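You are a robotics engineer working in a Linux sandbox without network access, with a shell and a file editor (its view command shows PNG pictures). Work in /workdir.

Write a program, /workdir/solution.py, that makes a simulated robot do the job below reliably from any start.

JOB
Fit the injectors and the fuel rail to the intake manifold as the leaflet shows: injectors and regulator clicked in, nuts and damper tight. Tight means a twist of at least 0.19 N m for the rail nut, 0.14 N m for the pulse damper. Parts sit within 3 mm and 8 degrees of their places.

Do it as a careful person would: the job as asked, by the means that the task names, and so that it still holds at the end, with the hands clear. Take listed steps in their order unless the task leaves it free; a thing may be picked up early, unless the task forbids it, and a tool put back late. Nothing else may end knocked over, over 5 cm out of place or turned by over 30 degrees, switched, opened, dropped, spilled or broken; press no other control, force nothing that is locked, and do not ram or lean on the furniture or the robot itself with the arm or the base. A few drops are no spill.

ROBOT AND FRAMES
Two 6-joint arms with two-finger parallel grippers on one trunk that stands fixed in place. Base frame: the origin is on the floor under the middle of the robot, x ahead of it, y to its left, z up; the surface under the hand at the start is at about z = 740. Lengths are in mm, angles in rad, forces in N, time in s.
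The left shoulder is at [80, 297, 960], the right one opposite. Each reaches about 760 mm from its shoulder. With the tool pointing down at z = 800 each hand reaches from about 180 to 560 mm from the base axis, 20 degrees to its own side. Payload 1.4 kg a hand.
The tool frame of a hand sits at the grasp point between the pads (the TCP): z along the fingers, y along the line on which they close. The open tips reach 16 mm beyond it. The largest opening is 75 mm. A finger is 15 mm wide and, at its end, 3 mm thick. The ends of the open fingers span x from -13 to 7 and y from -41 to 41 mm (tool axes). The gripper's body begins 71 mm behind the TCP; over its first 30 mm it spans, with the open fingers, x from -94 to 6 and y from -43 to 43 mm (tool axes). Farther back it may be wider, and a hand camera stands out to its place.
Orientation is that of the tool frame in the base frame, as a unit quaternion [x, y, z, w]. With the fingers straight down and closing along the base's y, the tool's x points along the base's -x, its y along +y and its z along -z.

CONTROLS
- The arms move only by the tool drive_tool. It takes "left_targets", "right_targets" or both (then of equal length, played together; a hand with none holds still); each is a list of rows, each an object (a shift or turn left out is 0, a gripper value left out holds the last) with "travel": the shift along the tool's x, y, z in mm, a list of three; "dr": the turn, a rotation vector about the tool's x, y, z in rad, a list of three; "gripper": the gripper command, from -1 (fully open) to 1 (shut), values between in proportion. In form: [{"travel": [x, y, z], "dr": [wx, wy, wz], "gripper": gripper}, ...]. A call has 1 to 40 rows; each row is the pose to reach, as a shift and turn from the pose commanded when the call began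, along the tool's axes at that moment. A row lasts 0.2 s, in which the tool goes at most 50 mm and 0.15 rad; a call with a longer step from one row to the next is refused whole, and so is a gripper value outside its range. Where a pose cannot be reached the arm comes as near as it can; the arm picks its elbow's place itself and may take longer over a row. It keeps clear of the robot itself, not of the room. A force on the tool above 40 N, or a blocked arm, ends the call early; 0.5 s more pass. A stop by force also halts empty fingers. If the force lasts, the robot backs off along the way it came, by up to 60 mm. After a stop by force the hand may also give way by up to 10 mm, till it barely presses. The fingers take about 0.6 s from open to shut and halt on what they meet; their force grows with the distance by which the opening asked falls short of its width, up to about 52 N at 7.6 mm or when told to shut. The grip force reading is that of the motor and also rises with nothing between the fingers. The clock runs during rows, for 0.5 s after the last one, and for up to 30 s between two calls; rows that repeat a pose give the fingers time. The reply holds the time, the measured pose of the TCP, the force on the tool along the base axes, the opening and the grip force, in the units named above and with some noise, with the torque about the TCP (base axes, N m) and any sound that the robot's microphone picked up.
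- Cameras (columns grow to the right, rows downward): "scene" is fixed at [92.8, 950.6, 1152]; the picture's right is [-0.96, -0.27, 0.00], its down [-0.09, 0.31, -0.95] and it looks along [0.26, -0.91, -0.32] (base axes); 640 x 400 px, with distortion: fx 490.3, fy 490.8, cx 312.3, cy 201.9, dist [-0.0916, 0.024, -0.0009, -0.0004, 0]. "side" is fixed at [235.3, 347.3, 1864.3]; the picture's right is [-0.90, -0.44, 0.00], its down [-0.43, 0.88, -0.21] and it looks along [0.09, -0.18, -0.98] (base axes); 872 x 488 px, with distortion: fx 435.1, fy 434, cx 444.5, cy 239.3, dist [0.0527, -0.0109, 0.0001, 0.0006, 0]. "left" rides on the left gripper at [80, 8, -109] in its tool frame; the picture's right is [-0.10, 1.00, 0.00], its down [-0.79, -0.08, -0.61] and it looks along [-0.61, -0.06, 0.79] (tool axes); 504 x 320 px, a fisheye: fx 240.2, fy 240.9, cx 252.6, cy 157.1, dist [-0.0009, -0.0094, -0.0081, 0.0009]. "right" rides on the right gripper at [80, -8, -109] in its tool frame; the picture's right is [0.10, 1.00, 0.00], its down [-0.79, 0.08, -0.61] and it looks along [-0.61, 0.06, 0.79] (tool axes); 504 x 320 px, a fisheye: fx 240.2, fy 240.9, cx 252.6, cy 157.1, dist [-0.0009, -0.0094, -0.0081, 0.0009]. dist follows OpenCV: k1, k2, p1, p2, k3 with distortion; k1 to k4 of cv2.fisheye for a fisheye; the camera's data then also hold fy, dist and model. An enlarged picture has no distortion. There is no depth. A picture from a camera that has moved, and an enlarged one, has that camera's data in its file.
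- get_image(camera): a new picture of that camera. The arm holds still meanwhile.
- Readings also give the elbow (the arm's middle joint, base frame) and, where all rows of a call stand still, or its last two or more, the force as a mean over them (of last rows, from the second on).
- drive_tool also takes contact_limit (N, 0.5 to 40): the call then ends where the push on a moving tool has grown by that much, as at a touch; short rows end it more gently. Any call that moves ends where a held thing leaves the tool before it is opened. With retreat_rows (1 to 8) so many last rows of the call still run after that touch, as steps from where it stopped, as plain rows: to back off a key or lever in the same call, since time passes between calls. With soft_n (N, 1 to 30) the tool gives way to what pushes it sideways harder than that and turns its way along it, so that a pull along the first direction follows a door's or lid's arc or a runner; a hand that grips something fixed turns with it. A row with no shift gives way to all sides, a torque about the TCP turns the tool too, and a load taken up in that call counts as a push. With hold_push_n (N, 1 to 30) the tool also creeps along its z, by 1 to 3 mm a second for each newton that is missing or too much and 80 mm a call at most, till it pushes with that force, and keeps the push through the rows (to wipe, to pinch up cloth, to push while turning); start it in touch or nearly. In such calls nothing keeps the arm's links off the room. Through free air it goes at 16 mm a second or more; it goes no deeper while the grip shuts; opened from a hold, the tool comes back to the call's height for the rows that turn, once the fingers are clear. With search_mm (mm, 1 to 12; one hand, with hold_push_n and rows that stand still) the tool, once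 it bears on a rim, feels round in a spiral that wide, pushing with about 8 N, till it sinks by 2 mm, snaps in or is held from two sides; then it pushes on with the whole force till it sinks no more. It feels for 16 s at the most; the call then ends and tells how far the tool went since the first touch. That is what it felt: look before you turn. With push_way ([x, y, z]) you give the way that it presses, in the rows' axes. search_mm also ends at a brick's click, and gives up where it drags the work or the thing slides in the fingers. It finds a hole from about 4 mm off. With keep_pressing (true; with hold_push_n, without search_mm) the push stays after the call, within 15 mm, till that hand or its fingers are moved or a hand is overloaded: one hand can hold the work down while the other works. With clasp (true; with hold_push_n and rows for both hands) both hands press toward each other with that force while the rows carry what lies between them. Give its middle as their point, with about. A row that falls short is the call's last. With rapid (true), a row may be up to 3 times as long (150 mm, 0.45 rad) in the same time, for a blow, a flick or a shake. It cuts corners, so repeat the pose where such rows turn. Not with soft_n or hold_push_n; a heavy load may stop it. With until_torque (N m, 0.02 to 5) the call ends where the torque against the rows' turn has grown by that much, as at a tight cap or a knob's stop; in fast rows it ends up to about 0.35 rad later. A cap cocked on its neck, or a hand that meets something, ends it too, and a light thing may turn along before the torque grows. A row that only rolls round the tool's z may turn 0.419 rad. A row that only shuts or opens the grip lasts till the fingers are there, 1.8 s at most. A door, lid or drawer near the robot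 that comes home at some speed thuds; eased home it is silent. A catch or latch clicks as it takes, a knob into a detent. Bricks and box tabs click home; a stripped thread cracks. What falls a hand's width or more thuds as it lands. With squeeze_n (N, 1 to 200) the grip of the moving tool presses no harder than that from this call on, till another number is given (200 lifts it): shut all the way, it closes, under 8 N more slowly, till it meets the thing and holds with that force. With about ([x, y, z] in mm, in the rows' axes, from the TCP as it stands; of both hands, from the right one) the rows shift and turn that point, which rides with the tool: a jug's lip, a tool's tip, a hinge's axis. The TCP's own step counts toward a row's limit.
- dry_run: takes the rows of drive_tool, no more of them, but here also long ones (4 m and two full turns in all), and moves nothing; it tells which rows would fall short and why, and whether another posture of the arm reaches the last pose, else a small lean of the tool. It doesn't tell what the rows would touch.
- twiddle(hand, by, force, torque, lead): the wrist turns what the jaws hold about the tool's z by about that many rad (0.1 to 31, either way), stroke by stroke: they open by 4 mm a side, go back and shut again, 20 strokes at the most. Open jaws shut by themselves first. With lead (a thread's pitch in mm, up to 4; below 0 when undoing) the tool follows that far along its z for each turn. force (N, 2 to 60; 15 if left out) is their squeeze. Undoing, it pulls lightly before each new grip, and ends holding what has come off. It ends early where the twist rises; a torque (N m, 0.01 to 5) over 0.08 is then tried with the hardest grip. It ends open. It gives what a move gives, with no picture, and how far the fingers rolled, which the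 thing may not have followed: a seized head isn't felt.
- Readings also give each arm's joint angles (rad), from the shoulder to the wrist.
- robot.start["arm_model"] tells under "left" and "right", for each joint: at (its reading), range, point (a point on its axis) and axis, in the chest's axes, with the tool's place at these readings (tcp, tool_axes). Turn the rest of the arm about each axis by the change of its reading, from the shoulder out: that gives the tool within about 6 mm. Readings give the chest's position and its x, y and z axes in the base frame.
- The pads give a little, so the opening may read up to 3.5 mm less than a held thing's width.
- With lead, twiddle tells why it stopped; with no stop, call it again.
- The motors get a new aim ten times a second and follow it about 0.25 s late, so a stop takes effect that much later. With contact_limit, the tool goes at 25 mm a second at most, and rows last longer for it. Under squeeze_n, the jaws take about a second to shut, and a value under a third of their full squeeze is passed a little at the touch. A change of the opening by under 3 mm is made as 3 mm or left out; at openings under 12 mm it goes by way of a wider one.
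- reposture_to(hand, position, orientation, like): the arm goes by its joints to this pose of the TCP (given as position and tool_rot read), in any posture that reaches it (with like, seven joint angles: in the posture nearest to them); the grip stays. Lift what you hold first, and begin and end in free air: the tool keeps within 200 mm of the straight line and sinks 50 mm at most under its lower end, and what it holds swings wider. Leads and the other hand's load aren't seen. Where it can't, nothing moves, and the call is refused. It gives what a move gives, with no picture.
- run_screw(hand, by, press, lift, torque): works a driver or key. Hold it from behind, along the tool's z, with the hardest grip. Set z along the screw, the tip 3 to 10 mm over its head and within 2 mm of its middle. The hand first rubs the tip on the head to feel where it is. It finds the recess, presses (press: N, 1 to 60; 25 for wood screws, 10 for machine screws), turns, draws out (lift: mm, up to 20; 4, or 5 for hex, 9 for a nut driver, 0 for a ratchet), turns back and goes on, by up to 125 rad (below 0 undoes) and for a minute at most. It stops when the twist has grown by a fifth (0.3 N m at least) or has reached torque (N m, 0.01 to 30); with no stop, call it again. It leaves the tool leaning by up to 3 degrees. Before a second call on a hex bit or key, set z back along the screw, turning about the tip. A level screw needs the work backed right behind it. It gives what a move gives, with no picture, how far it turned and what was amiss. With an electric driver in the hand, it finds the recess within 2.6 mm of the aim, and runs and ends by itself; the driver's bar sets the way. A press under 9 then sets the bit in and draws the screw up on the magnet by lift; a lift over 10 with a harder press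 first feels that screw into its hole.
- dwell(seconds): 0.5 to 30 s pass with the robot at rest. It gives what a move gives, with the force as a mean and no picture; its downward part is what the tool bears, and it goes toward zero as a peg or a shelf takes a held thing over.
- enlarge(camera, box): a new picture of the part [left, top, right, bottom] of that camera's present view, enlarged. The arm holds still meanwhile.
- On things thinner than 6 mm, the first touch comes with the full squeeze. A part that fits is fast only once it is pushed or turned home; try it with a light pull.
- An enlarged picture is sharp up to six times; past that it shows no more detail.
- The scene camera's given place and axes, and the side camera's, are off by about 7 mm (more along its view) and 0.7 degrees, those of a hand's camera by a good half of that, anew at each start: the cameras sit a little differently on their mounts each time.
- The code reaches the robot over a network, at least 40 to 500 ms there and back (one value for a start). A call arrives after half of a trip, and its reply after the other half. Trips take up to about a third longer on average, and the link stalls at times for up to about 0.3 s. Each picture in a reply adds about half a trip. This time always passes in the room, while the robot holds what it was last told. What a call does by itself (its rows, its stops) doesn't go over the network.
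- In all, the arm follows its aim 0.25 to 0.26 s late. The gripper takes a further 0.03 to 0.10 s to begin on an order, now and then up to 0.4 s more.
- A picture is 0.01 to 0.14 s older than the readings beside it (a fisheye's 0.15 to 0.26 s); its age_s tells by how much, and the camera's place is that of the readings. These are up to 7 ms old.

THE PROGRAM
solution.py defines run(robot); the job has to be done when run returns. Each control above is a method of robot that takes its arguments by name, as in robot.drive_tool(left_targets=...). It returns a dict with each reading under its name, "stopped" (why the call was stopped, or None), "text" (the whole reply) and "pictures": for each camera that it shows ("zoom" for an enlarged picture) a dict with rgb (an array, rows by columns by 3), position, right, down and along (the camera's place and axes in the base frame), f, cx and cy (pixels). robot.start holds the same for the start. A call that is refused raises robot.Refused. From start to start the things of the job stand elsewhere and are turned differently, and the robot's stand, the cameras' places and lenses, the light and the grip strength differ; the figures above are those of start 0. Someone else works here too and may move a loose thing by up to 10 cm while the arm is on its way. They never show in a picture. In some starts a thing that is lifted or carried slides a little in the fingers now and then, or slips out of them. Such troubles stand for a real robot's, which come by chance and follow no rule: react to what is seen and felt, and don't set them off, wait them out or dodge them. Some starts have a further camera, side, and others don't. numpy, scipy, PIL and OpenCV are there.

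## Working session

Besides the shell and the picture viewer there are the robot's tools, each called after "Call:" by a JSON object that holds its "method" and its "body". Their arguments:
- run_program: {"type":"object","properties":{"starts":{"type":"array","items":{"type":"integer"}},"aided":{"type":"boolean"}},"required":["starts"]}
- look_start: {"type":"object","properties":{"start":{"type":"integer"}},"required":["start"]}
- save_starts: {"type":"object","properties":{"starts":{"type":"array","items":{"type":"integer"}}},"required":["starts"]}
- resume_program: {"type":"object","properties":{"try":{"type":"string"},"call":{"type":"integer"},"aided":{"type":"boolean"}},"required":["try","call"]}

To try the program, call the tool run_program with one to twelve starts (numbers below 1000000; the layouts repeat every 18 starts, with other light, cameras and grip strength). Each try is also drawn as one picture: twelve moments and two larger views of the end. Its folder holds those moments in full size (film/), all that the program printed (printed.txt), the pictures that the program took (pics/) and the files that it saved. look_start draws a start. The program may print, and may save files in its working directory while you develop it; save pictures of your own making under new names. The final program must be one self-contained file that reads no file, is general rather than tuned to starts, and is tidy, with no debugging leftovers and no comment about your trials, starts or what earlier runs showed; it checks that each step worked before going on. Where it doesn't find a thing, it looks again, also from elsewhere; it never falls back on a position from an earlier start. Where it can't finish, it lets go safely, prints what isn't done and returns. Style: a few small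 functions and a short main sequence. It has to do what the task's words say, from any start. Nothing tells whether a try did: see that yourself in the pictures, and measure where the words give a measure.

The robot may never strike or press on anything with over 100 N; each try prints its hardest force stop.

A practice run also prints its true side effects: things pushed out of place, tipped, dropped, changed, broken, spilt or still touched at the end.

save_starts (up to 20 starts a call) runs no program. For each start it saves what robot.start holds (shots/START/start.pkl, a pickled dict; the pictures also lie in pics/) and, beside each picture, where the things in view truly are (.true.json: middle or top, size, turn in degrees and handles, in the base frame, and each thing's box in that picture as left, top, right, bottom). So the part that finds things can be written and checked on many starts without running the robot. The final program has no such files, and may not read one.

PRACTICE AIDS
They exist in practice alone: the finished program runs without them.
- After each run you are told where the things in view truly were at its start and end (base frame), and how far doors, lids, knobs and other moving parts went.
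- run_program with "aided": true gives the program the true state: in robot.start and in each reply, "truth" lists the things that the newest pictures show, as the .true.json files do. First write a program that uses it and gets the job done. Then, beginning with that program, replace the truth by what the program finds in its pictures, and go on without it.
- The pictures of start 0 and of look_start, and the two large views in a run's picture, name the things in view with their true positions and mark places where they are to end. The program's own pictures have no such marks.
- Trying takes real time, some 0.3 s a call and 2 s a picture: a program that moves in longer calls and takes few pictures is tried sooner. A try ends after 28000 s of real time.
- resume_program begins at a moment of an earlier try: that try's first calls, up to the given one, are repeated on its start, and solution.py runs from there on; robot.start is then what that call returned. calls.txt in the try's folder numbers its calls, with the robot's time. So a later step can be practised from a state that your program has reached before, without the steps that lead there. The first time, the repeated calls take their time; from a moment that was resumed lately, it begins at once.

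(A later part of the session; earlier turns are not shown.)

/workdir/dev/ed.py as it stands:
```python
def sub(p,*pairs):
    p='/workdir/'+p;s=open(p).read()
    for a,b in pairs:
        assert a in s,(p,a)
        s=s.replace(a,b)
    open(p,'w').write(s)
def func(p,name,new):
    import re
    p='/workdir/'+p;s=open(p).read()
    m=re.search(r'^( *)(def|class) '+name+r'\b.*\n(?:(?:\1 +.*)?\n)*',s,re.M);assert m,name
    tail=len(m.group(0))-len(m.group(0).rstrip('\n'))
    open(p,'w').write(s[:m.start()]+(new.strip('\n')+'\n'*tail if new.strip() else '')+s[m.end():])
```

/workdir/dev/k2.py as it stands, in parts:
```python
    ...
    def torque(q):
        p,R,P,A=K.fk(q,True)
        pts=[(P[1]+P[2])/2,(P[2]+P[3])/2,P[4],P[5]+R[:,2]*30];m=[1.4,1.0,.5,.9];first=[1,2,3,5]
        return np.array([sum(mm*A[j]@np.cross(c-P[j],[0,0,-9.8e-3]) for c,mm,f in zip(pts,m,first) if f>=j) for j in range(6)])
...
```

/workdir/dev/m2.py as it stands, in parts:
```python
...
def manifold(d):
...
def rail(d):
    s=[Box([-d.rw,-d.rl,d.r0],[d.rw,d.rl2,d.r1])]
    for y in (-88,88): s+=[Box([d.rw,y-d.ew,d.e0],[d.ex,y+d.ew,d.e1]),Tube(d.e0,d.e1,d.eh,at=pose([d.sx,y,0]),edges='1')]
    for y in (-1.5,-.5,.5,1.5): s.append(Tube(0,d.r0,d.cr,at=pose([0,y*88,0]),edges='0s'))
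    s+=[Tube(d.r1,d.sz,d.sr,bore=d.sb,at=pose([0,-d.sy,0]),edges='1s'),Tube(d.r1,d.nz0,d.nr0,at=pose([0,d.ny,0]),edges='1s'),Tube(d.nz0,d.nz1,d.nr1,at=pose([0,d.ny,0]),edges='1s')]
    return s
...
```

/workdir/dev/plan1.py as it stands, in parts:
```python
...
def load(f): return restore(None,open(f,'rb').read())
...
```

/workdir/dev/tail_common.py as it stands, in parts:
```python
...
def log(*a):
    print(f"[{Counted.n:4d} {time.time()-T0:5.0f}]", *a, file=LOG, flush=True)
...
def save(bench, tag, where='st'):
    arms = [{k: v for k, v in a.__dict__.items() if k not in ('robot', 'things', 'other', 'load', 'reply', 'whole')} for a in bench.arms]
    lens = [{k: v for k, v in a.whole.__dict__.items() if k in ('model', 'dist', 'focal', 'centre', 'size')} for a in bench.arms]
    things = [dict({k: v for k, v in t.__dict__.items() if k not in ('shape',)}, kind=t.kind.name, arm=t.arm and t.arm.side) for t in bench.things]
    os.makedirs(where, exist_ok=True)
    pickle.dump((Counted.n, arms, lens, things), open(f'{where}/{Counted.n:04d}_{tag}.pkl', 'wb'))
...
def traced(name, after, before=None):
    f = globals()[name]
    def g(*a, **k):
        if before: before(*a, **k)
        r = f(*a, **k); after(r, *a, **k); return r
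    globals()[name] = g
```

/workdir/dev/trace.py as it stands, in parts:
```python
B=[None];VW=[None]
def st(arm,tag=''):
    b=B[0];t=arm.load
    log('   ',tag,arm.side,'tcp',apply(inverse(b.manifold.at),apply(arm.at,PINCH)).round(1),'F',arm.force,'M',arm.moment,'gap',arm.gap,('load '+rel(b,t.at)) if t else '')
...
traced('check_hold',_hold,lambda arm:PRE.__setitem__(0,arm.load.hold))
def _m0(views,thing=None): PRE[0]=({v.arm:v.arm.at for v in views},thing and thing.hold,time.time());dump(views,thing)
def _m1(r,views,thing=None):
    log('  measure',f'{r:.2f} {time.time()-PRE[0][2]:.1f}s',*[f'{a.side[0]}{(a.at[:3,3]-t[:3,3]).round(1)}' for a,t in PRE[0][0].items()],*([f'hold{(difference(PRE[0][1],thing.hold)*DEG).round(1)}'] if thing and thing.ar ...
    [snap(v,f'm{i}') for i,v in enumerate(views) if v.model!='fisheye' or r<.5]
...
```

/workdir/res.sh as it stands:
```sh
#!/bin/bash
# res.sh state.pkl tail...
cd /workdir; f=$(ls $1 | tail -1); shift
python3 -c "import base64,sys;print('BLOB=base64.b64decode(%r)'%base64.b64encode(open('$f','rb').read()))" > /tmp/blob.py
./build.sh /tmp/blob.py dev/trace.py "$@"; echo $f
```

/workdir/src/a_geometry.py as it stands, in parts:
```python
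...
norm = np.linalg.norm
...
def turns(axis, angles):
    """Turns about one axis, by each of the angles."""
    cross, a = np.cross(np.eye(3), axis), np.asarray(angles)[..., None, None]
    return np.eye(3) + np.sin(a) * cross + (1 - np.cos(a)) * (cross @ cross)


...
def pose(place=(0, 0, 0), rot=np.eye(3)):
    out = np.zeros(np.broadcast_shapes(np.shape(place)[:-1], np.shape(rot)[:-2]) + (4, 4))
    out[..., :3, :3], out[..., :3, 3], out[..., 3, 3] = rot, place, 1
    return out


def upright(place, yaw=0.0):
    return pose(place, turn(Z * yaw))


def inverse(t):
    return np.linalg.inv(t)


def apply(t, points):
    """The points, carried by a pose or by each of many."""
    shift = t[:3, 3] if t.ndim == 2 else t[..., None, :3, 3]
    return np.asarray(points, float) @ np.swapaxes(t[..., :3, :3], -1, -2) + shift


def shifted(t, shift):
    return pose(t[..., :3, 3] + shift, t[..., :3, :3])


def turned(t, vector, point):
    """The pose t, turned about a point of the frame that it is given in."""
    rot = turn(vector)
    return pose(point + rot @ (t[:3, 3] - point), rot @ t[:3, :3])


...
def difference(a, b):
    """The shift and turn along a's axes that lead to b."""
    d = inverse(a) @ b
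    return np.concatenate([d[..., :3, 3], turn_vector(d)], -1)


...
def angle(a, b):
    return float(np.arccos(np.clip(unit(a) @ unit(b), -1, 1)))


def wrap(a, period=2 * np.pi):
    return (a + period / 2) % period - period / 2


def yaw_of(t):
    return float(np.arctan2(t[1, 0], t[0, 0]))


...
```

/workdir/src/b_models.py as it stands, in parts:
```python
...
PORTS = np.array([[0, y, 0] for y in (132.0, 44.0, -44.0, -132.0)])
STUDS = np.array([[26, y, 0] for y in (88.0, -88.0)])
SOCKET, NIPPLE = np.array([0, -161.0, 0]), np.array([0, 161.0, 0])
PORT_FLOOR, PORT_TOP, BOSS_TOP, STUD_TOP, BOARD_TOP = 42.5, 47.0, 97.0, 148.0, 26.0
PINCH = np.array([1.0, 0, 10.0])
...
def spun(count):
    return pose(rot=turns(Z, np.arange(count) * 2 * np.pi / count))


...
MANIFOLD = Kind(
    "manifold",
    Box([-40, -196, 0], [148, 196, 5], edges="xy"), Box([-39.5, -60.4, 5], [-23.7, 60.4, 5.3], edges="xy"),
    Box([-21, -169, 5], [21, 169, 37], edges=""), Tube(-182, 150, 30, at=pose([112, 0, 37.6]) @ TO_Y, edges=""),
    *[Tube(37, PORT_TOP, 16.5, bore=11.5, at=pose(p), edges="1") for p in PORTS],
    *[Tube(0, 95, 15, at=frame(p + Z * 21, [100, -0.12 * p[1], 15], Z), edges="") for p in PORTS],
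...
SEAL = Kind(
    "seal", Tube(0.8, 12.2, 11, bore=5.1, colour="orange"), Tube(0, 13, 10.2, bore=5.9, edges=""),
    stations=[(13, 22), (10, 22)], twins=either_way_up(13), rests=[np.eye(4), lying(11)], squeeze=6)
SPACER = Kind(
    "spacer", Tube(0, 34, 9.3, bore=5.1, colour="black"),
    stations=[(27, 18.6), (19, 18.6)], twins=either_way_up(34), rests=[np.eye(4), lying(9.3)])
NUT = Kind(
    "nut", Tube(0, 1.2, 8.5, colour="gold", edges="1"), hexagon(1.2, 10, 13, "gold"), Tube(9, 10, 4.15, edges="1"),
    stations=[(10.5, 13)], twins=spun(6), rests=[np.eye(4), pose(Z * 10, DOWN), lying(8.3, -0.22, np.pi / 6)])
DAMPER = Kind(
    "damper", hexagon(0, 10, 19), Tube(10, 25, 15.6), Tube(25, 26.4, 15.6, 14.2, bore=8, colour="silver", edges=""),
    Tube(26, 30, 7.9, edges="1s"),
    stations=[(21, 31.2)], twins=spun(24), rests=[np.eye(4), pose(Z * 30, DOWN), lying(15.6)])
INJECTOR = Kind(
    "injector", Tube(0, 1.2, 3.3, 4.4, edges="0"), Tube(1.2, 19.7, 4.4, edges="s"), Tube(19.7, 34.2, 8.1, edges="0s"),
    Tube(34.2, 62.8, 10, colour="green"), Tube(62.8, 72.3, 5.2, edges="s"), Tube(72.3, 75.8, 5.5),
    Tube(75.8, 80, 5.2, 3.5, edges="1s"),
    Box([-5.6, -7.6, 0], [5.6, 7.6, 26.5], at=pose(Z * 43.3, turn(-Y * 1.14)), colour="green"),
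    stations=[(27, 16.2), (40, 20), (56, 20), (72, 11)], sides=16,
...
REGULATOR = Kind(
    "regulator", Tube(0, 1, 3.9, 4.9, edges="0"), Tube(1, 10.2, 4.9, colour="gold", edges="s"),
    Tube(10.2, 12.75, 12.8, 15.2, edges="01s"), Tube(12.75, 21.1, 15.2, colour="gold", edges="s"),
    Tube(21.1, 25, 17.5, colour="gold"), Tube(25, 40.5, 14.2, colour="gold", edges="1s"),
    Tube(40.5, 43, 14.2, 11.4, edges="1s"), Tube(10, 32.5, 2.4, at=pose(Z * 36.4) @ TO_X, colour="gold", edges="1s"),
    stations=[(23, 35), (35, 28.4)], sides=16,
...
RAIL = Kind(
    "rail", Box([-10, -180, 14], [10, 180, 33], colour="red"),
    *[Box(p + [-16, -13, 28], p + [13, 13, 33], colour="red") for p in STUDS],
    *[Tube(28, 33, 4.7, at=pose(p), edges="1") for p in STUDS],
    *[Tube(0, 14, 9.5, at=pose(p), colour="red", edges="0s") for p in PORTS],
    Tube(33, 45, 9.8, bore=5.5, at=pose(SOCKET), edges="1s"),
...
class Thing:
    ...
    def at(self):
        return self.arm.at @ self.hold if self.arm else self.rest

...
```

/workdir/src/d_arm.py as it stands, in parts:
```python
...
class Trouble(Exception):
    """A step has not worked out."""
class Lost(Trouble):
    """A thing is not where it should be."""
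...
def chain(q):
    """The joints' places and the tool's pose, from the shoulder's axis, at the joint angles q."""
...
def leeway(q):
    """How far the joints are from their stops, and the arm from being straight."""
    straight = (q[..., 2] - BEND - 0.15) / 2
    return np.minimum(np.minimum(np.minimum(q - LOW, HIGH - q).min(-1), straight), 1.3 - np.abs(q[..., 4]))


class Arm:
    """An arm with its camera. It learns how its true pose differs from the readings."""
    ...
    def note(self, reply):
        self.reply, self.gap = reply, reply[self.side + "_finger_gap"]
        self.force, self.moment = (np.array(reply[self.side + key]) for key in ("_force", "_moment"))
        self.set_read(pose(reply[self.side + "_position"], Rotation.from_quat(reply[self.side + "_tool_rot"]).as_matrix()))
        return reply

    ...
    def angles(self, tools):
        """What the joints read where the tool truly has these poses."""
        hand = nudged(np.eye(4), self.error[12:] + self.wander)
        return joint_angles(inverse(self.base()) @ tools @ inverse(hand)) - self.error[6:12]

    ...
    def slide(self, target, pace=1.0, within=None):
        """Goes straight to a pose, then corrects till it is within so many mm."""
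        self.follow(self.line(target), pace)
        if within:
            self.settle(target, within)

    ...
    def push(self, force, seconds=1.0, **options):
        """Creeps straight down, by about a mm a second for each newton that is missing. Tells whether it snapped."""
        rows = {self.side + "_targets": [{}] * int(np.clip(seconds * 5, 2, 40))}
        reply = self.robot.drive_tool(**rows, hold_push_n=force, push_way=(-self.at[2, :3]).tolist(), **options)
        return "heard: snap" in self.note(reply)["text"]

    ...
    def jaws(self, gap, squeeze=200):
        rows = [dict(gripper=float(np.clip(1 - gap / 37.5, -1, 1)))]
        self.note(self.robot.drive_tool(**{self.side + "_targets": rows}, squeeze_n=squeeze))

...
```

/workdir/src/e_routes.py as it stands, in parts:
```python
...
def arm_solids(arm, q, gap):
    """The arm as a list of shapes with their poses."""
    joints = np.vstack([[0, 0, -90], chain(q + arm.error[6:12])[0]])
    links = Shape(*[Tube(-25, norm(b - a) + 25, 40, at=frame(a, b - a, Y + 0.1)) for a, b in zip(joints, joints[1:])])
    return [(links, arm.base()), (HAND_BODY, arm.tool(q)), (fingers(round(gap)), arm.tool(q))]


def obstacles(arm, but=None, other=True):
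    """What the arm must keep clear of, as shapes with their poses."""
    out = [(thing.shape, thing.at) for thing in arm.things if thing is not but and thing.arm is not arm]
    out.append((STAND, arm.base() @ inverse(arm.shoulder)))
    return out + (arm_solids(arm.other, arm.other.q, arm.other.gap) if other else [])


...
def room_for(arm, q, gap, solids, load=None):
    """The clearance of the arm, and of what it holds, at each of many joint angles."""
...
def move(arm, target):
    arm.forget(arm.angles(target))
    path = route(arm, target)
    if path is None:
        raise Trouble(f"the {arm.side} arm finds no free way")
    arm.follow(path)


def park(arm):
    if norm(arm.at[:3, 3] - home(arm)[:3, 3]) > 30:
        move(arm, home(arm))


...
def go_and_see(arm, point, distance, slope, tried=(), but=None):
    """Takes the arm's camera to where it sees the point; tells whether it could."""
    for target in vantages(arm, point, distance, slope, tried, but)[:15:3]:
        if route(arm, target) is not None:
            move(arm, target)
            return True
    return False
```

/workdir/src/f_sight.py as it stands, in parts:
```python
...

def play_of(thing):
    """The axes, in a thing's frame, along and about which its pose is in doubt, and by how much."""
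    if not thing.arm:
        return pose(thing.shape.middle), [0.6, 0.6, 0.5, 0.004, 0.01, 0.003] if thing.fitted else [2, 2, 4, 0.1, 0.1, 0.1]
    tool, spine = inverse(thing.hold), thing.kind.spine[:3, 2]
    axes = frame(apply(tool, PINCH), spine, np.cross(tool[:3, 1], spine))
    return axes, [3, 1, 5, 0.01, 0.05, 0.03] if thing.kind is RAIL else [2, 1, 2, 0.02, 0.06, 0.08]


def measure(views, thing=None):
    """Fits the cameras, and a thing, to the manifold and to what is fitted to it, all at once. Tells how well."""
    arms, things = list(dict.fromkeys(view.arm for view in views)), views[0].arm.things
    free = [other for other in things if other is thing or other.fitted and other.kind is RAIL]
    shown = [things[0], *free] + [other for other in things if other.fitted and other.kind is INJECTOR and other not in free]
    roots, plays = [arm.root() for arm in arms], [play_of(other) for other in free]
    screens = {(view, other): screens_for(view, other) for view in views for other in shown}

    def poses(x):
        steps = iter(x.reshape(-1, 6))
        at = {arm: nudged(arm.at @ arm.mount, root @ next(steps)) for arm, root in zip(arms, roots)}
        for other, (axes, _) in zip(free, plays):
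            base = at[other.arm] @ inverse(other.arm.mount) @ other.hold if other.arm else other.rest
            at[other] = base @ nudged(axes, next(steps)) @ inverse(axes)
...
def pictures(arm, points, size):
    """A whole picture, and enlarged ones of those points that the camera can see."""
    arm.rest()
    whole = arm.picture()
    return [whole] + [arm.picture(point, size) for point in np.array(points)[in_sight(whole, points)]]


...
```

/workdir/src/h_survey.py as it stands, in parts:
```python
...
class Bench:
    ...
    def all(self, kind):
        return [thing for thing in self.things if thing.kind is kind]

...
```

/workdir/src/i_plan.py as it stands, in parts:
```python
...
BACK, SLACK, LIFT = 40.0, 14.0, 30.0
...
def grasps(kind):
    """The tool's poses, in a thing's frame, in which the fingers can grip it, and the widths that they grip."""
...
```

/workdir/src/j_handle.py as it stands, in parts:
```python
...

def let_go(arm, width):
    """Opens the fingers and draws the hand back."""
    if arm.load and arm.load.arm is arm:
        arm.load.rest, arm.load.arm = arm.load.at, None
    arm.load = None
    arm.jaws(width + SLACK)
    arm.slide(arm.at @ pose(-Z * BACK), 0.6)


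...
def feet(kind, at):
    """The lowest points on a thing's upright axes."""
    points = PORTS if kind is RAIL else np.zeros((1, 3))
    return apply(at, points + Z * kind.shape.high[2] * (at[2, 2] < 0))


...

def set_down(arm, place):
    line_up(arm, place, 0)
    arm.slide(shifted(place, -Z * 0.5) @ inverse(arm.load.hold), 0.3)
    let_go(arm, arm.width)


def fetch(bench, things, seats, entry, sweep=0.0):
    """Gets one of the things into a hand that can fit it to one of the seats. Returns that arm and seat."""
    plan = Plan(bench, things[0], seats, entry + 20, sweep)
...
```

View /tmp/a.png

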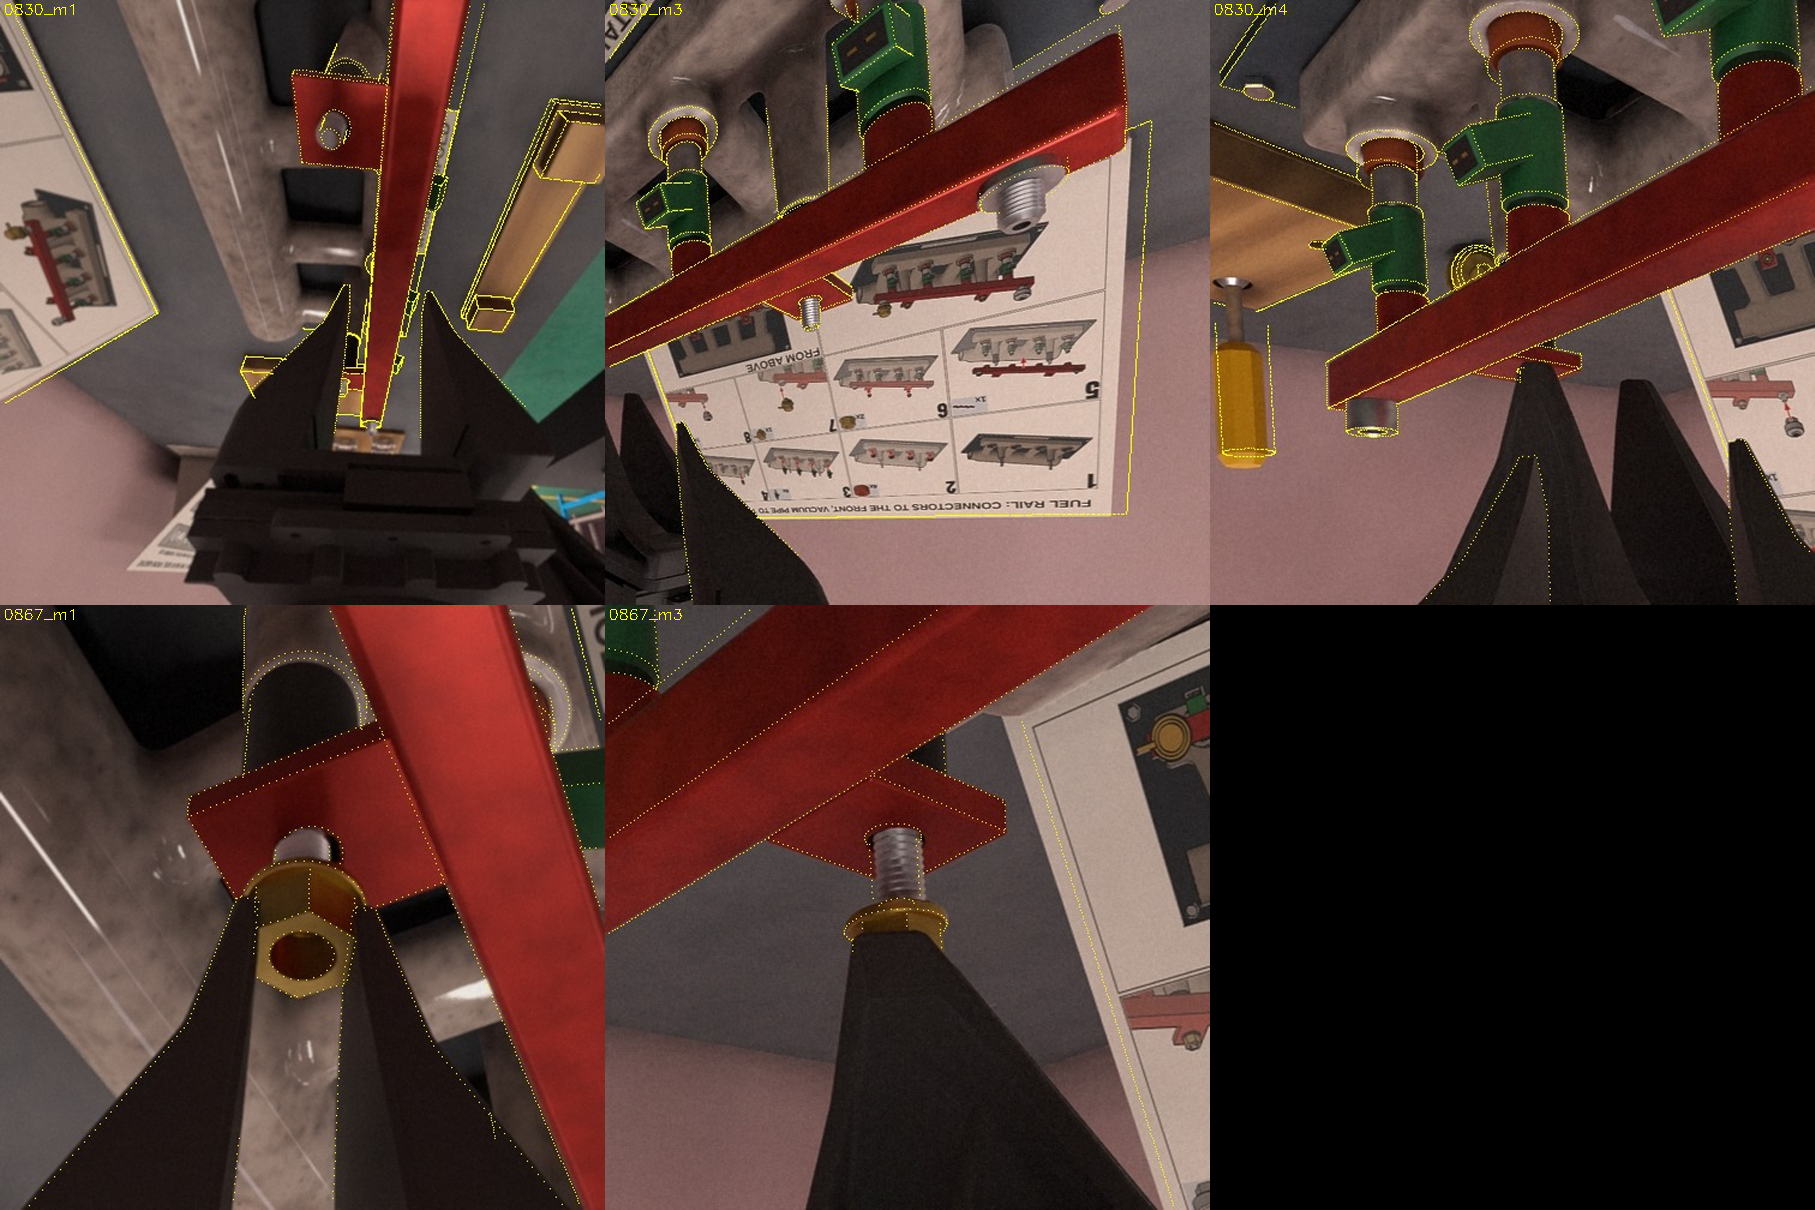

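```bash
cd /workdir; cat > src/k_screw.py <<'EOF'


# ---------------------------------------------------------------- screwing

LEAD, SIXTH = 1.25 / (2 * np.pi), np.pi / 3
ON_THREAD = [0.3, 0.3, 1.5, 0.02, 0.02, 0.1]


def best_strokes(arm, thing):
    """The grasp in which the hand can turn farthest round a thing, and the yaws at which such a stroke begins and ends."""
    tools, yaws = grasps(thing.kind)[0], -np.arange(36) * SIXTH / 4
    q = arm.angles(pose(thing.at[:3, 3] - 4 * Z, turns(Z, yaws))[:, None] @ tools)
    ease = leeway(q)
    fine = ease > 0.07
    fine[fine] = room_for(arm, q[fine], arm.width + SLACK, obstacles(arm, thing)) > 0
    for steps in (12, 8, 4):
        runs = np.lib.stride_tricks.sliding_window_view(np.where(fine, ease, 0), steps + 1, axis=0).min(-1)
        if runs.any():
            first, grasp = np.unravel_index(np.where(runs > 0, np.minimum(runs, 0.25) + tools[:, 2, 2] * -0.5, -9).argmax(), runs.shape)
            return tools[grasp], yaws[first], yaws[first + steps]
    raise Trouble(f"there is no room to turn the {thing.kind.name}")


def swing(arm, thing, grasp, by, pace, sink=0.0, **options):
    """Turns the hand clockwise round a thing's upright axis; tells whether it was stopped."""
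    yaw, shares = yaw_of(arm.at @ inverse(grasp)), np.linspace(0, 1, int(abs(by) / pace) + 2)[1:]
    places = pose(thing.at[:3, 3] - np.outer(shares, Z * sink), turns(Z, yaw - by * shares))
    return arm.drive(arm.angles(places @ grasp), **options)


def tighten(arm, thing, grasp, torque, room):
    """Turns on in small steps, by some room at most; tells whether the twist has reached the torque."""
    gap, twists = arm.gap, []
    for _ in range(int(room / 0.04)):
        arm.drive(arm.angles(turned(arm.at, -Z * 0.04, thing.at[:3, 3])[None].repeat(3, 0)))
        twists.append(arm.moment[2])
        if twists[-1] > torque or arm.gap > gap + 1:
            break
    return max(twists, default=0) > torque


def screw_down(arm, thing, seat, torque):
    """Screws a thing that stands on its thread down, stroke by stroke, till it is tight."""
    grasp, first, last = best_strokes(arm, thing)
    idle, unseen_turn, width = [0.05], np.inf, arm.width
    for count in range(70):
        start = first - (first - yaw_of(thing.at) + 0.1) % SIXTH + 0.1 if thing.kind is NUT else first
        if count:
            back = wrap(start - yaw_of(arm.at @ inverse(grasp)) - 2) + 2
            swing(arm, thing, grasp, -back, 0.25, rapid=True)
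        else:
            move(arm, upright(thing.at[:3, 3], start) @ grasp @ pose(-Z * 20))
        if unseen_turn > 8:
            unseen_turn = 0
            measure(pictures(arm, [thing.middle], 70), thing, ON_THREAD)
            thing.rest = upright([*seat[:2, 3], max(thing.at[2, 3], seat[2, 3])], start)
        arm.slide(upright(thing.at[:3, 3], start) @ grasp, 0.5)
        arm.jaws(0)
        near = thing.at[2, 3] - seat[2, 3] < 2
        stopped = swing(arm, thing, grasp, start - last, 0.09 if near else 0.14, 1.5, until_torque=0.6 * torque)
        left = wrap(yaw_of(arm.at @ inverse(grasp)) - last - 2) + 2
        if stopped and tighten(arm, thing, grasp, np.median(idle) + torque + 0.06, min(left + 0.1, 0.8)):
            return
        idle += [] if stopped else [arm.moment[2]]
        gone, unseen_turn = start - last - left, unseen_turn + start - last - left
        height = max(thing.at[2, 3] - LEAD * gone, seat[2, 3])
        thing.rest = upright([*seat[:2, 3], height], yaw_of(arm.at @ inverse(grasp)))
        arm.jaws(width + SLACK)
    raise Trouble(f"the {thing.kind.name} does not come tight")
EOF
cat > src/l_job.py <<'EOF'


# ---------------------------------------------------------------- the job

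class Step:
    """A step of the leaflet: a kind of part and its seats on the manifold or the rail.

    The part enters its seat at a height over it and must be within some mm there. It is pushed home
    with a force that makes it snap, or screwed down to a torque, or just set down.
    """

    def __init__(self, kind, host, seats, entry, within, force=0.0, torque=0.0):
        self.kind, self.host, self.seats, self.entry, self.within = kind, host, seats, entry, within
        self.force, self.torque = force, torque

    def open_seats(self, bench):
        host = bench.all(self.host)[0].at
        seats = pose(apply(host, self.seats[:, :3, 3]), self.seats[:, :3, :3])
        taken = [thing.at[:2, 3] for thing in bench.all(self.kind) if thing.fitted]
        return seats[[all(norm(seat[:2, 3] - place) > 10 for place in taken) for seat in seats]]


STEPS = [Step(SEAL, MANIFOLD, pose(PORTS + Z * PORT_FLOOR), 4.5, 0.5),
         Step(INJECTOR, MANIFOLD, pose(PORTS + Z * 36), 19.5, 1.0, force=24),
         Step(SPACER, MANIFOLD, pose(STUDS + Z * BOSS_TOP), 51, 0.8),
         Step(RAIL, MANIFOLD, pose([Z * 103.3]), 17, 0.8),
         Step(NUT, MANIFOLD, pose(STUDS + Z * 137.5), 10.5, 0.5, torque=0.19),
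         Step(REGULATOR, RAIL, upright([SOCKET + Z * 35], -np.pi / 2), 10, 0.7, force=24),
         Step(DAMPER, RAIL, pose([NIPPLE + Z * 37.5]), 9.5, 0.5, torque=0.14)]


def enter(arm, step, seat, host):
    """Lowers the held part into its seat, or onto its thread. Returns the seat and the arms that see it."""
    for attempt in range(4):
        seat, eyes = line_up(arm, seat, step.entry, step.within, host)
        later = np.array([seat, seat]) @ inverse(arm.load.hold) @ pose([0 * Z, -Z * BACK])
        if step.torque or room_for(arm, arm.angles(later), arm.gap, arm_solids(arm.other, arm.other.q, arm.other.gap)).min() < 15:
            park(arm.other)
            eyes = [arm]
        force, depth = (4, step.entry - 1.8) if step.torque else (7, 2.8)
        arm.push(force, (arm.load.at[2, 3] - seat[2, 3] - depth + 3) / force + 1)
        if attempt and rise(arm.load, seat) > depth:
            arm.push(force + 1, search_mm=3)
        if rise(arm.load, seat) < depth:
            return seat, eyes
        arm.push(1)
        arm.slide(shifted(arm.at, Z * (step.entry + 10 - rise(arm.load, seat))), 0.4)
    raise Trouble(f"the {step.kind.name} does not go into its seat")


def rise(thing, seat):
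    return (feet(thing.kind, thing.at) - feet(thing.kind, seat))[:, 2].mean()


def ease_off(arm):
    arm.push(1)
    arm.drive([arm.angles(shifted(arm.at, Z * 1.5))] * 2)


def is_seated(eyes, thing, seat):
    """Looks whether a part that has been let go sits in its seat."""
    marks, size = marks_on(thing, thing.at)
    quality = measure([view for arm in eyes for view in pictures(arm, marks, size)], thing,
                      [2, 2, 3, 0.1, 0.1, 0.1] if len(eyes) > 1 else [0.6, 0.6, 3, 0.05, 0.05, 0.05])
    if quality < 0.38:
        raise Lost(thing)
    off = feet(thing.kind, thing.at) - feet(thing.kind, seat)
    turn_off = norm(difference(thing.at, seat)[3:]) if len(thing.kind.twins) == 1 else angle(thing.at[:3, 2], seat[:3, 2])
    return norm(off, axis=1).max() < 2.3 and turn_off < 0.09


def press_flat(arm, thing):
    """Presses with the shut fingertips on the highest point of a ring."""
    rim = apply(thing.at, thing.shape.middle + 8 * spun(24)[:, :3, 0]) + Z * thing.shape.middle[2]
    tips = apply(arm.at, [[-5, 0, 15.5], [7, 0, 15.5]])
    target = shifted(arm.at, rim[rim[:, 2].argmax()] + 3 * Z - [*tips.mean(0)[:2], tips[:, 2].min()])
    arm.jaws(5)
    arm.slide(target, 0.5, 0.8)
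    arm.push(10, 1.5)
    arm.slide(target @ pose(-Z * BACK), 0.6)
    arm.jaws(40)


def fit_part(bench, step):
    """Fetches one part, fits it and checks that it sits."""
    loose = [thing for thing in bench.all(step.kind) if not thing.fitted]
    lifted = Z * (step.entry - 3) * bool(step.torque)
    arm, seat = fetch(bench, loose, shifted(step.open_seats(bench), lifted), step.entry - lifted[2], SIXTH * bool(step.torque))
    thing = arm.load
    seat, eyes = enter(arm, step, shifted(seat, -lifted), bench.all(step.host)[0])
    if step.force and not (arm.push(step.force) or arm.push(30, 1.5)):
        raise Trouble(f"the {step.kind.name} does not click in")
    if step.torque:
        swing(arm, thing, inverse(upright(thing.at[:3, 3], yaw_of(thing.at))) @ arm.at, SIXTH, 0.1,
              hold_push_n=4, push_way=(-arm.at[2, :3]).tolist())
    ease_off(arm)
    let_go(arm, arm.width)
    if step.torque:
        screw_down(arm, thing, seat, step.torque)
        let_go(arm, arm.width)
    for _ in range(3):
        thing.fitted = is_seated(eyes, thing, seat)
        if thing.fitted or step.kind is not SEAL or norm(thing.at[:2, 3] - seat[:2, 3]) > 5:
            break
        press_flat(arm, thing)
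    if not thing.fitted:
        raise Trouble(f"the {step.kind.name} does not sit in its place")
    if step.kind is INJECTOR:
        thing.rest = upright(seat[:3, 3], yaw_of(thing.at))
EOF
cat > /tmp/e.py <<'EOF'
import sys;sys.path.insert(0,'dev')
from ed import *
func('src/j_handle.py','line_up','''
def marks_on(thing, at):
    """The points of a thing that are to be looked at closely, and how wide."""
    return apply(at, STUDS + Z * 20 if thing.kind is RAIL else [thing.shape.middle]), min(2 * thing.shape.reach + 50, 190)


def line_up(arm, seat, entry, within, host):
    """Brings the held thing to just over the height at which it enters its seat on a host, seen by both hands' cameras.

    Returns the seat as it has been measured, and the arms that see it.
    """
    thing, kind, spot = arm.load, arm.load.kind, apply(inverse(host.at), seat[:3, 3])
    (marks, size), height = marks_on(thing, shifted(seat, Z * entry)), 18 if kind is RAIL else 10
    park(arm.other)
    move(arm, shifted(seat, Z * (entry + height)) @ inverse(thing.hold))
    middle = np.mean([*feet(kind, seat) + Z * entry, *marks], 0)
    eyes = [arm, arm.other][:1 + go_and_see(arm.other, middle, 260, 0.55, [(arm.at @ arm.mount)[:3, 3]], thing)]
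    for count in range(7):
        expected = feet(kind, thing.at)
        if measure([view for one in eyes for view in pictures(one, marks, size)], thing) < 0.38:
            raise Lost(thing)
        seat = pose(apply(host.at, spot), seat[:3, :3])
        off = feet(kind, thing.at) - feet(kind, seat)
        if height < 8 and norm(off[:, :2], axis=1).max() < within + 0.1 * count and np.ptp(off[:, 2]) < 3:
            break
        height = np.clip(1.5 + norm(feet(kind, thing.at) - expected, axis=1).max(), 2.5, height)
        arm.slide(shifted(seat, Z * (entry + height)) @ inverse(thing.hold), 0.5, 0.5)
    return seat, eyes
''')
func('src/j_handle.py','set_down','''
def set_down(arm, place):
    line_up(arm, place, 0, 2, arm.things[0])
    park(arm.other)
    arm.push(4, 2)
    ease_off(arm)
    let_go(arm, arm.width)
''')
s=open('src/l_job.py').read();a=s.index('def ease_off');b=s.index('def is_seated');eo=s[a:b];open('src/l_job.py','w').write(s[:a]+s[b:])
sub('src/j_handle.py',('def let_go(',eo+'def let_go('))
func('src/d_arm.py','relax','')
func('src/d_arm.py','drive','''
    def drive(self, path, **options):
        """Plays the joint angles of a path as rows; tells whether the call was stopped."""
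        steps = difference(self.read, self.shoulder @ chain(np.asarray(path))[1])
        rows = [dict(travel=step[:3].tolist(), dr=step[3:].tolist()) for step in steps]
        return self.note(self.robot.drive_tool(**{self.side + "_targets": rows}, **options))["stopped"]
''')
sub('src/f_sight.py',('''    if not thing.arm:
        return pose(thing.shape.middle), [0.6, 0.6, 0.5, 0.004, 0.01, 0.003] if thing.fitted else [2, 2, 4, 0.1, 0.1, 0.1]
''','''    if not thing.arm:
        return pose(thing.shape.middle), spread or [0.6, 0.6, 0.5, 0.004, 0.01, 0.003]
'''),('def play_of(thing):','def play_of(thing, spread=None):'),('def measure(views, thing=None):','def measure(views, thing=None, spread=None):'),('[play_of(other) for other in free]','[play_of(other, spread if other is thing else None) for other in free]'))
sub('dev/trace.py',('def _m0(views,thing=None)','def _m0(views,thing=None,*a)'),('def _m1(r,views,thing=None)','def _m1(r,views,thing=None,*a)'))
EOF
python3 /tmp/e.py
cat >> dev/trace.py <<'EOF'
TN={SEAL:'injector seal',INJECTOR:'fuel injector',SPACER:'rail spacer',RAIL:'fuel rail',NUT:'rail nut',REGULATOR:'pressure regulator',DAMPER:'pulse damper'}
def near(t):
    c=[x for x in (B[0].arms[0].robot.truth or []) if x['name']==TN[t.kind]]
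    if not c: return ''
    x=min(c,key=lambda x:norm(x['centre']-t.middle));return f"true {x['centre']} {x['yaw']} {x['tilt']}"
_push=Arm.push
def push_(arm,f,*a,**k):
    r=_push(arm,f,*a,**k)
    if f>1: st(arm,f'push{f} {k or ""} {r}')
    return r
Arm.push=push_
traced('swing',lambda r,arm,t,g,by,*a,**k:by>0 and log('    swing',f'{by:.2f}',bool(r),apply(inverse(B[0].manifold.at),apply(arm.at,PINCH)).round(1),'F',arm.force,'Mz',arm.moment[2],'gap',arm.gap,f'z {t.at[2,3]-740:.1f}',near(t)))
traced('tighten',lambda r,arm,t,g,tq,room:log('    tighten',r,f'{tq:.2f} {room:.2f}',arm.moment[2],arm.gap,near(t)))
traced('best_strokes',lambda r,*a:log('  strokes',f't{np.arccos(-r[0][2,2]):.2f}',np.round(r[1:],2)))
traced('is_seated',lambda r,e,t,s:log('  seated',r,len(e),near(t)))
traced('fit_part',lambda r,b,s:save(b,s.kind.name))
traced('line_up',lambda r,arm,*a:save(B[0],'lined'))
EOF
cat > dev/e6.py <<'EOF'
def body(b):
    for t in b.all(NUT):
        if t.arm: t.hold=t.hold
    for s in STEPS[4:]:
        while len(s.open_seats(b)): fit_part(b,s)
EOF
./res.sh 'runs/017_start0/st/*rail*' dev/e6.py
```

```text
1933 solution.py
runs/017_start0/st/0830_rail.pkl
```

Call:
{"method": "resume_program", "body": {"try": "017_start0", "call": 830, "aided": true}}

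```text
start 0: the program ran to its end; ended at 2004 s after 498 calls; force stops 0; side effects: fr rail is still touched; fr regulator is still touched; picture: runs/022_start0/film.png
truly, at the start (base frame, mm): injector seal middle [427.0, 391.0, 772.0], turned -90.0 degrees; injector seal middle [452.0, 359.0, 772.0], turned -90.0 degrees; injector seal middle [428.0, 327.0, 772.0], turned -90.0 degrees; injector seal middle [452.0, 295.0, 772.0], turned -90.0 degrees; rail spacer middle [319.0, -248.0, 783.0], turned -103.0 degrees; rail spacer middle [308.0, -297.0, 783.0], turned -103.0 degrees; fuel rail middle [314.0, 38.0, 777.0], turned -90.0 degrees; fuel injector middle [364.0, 306.0, 749.0], turned -13.0 degrees; fuel injector middle [533.0, 253.0, 749.0], turned -42.0 degrees; fuel injector middle [297.0, 401.0, 749.0], turned -86.0 degrees; fuel injector middle [378.0, 73.0, 753.0], turned -173.0 degrees; rail nut middle [377.0, -261.0, 771.0], turned -103.0 degrees; rail nut middle [366.0, -310.0, 771.0], turned -103.0 degrees; pressure regulator middle [573.0, -301.0, 758.0], turned 25.0 degrees; pulse damper middle [328.0, -346.0, 781.0], turned -103.0 degrees; yellow nut driver middle [441.0, -365.0, 808.0], turned -103.0 degrees
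truly, at the end (base frame, mm): injector seal middle [425.0, -44.0, 789.0], turned -62.0 degrees; injector seal middle [425.0, 44.0, 789.0], turned -134.0 degrees; injector seal middle [425.0, -132.0, 789.0], turned -124.0 degrees; injector seal middle [425.0, 132.0, 789.0], turned 47.0 degrees; rail spacer middle [452.0, -89.0, 855.0], turned -56.0 degrees; rail spacer middle [451.0, 87.0, 855.0], turned 3.0 degrees; fuel rail middle [440.0, 0.0, 867.0], turned -90.0 degrees; fuel injector middle [416.0, -44.0, 816.0], turned -89.0 degrees; fuel injector middle [416.0, 44.0, 816.0], turned -92.0 degrees; fuel injector middle [416.0, -132.0, 816.0], turned -90.0 degrees; fuel injector middle [416.0, 132.0, 816.0], turned -90.0 degrees; rail nut middle [451.0, -88.0, 883.0], turned -47.0 degrees; rail nut middle [451.0, 88.0, 883.0], turned 22.0 degrees; pressure regulator middle [426.0, -169.0, 901.0], turned -90.0 degrees; pulse damper middle [328.0, -346.0, 781.0], turned -103.0 degrees; yellow nut driver middle [441.0, -365.0, 808.0], turned -103.0 degrees
part(b,s)
                                ~~~~~~~~^^^^^
  File "solution.py", line 1873, in g
    r = f(*a, **k); after(r, *a, **k); return r
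  File "solution.py", line 1789, in fit_part
    raise Trouble(f"the {step.kind.name} does not click in")
<run_path>.Trouble: the regulator does not click in
```

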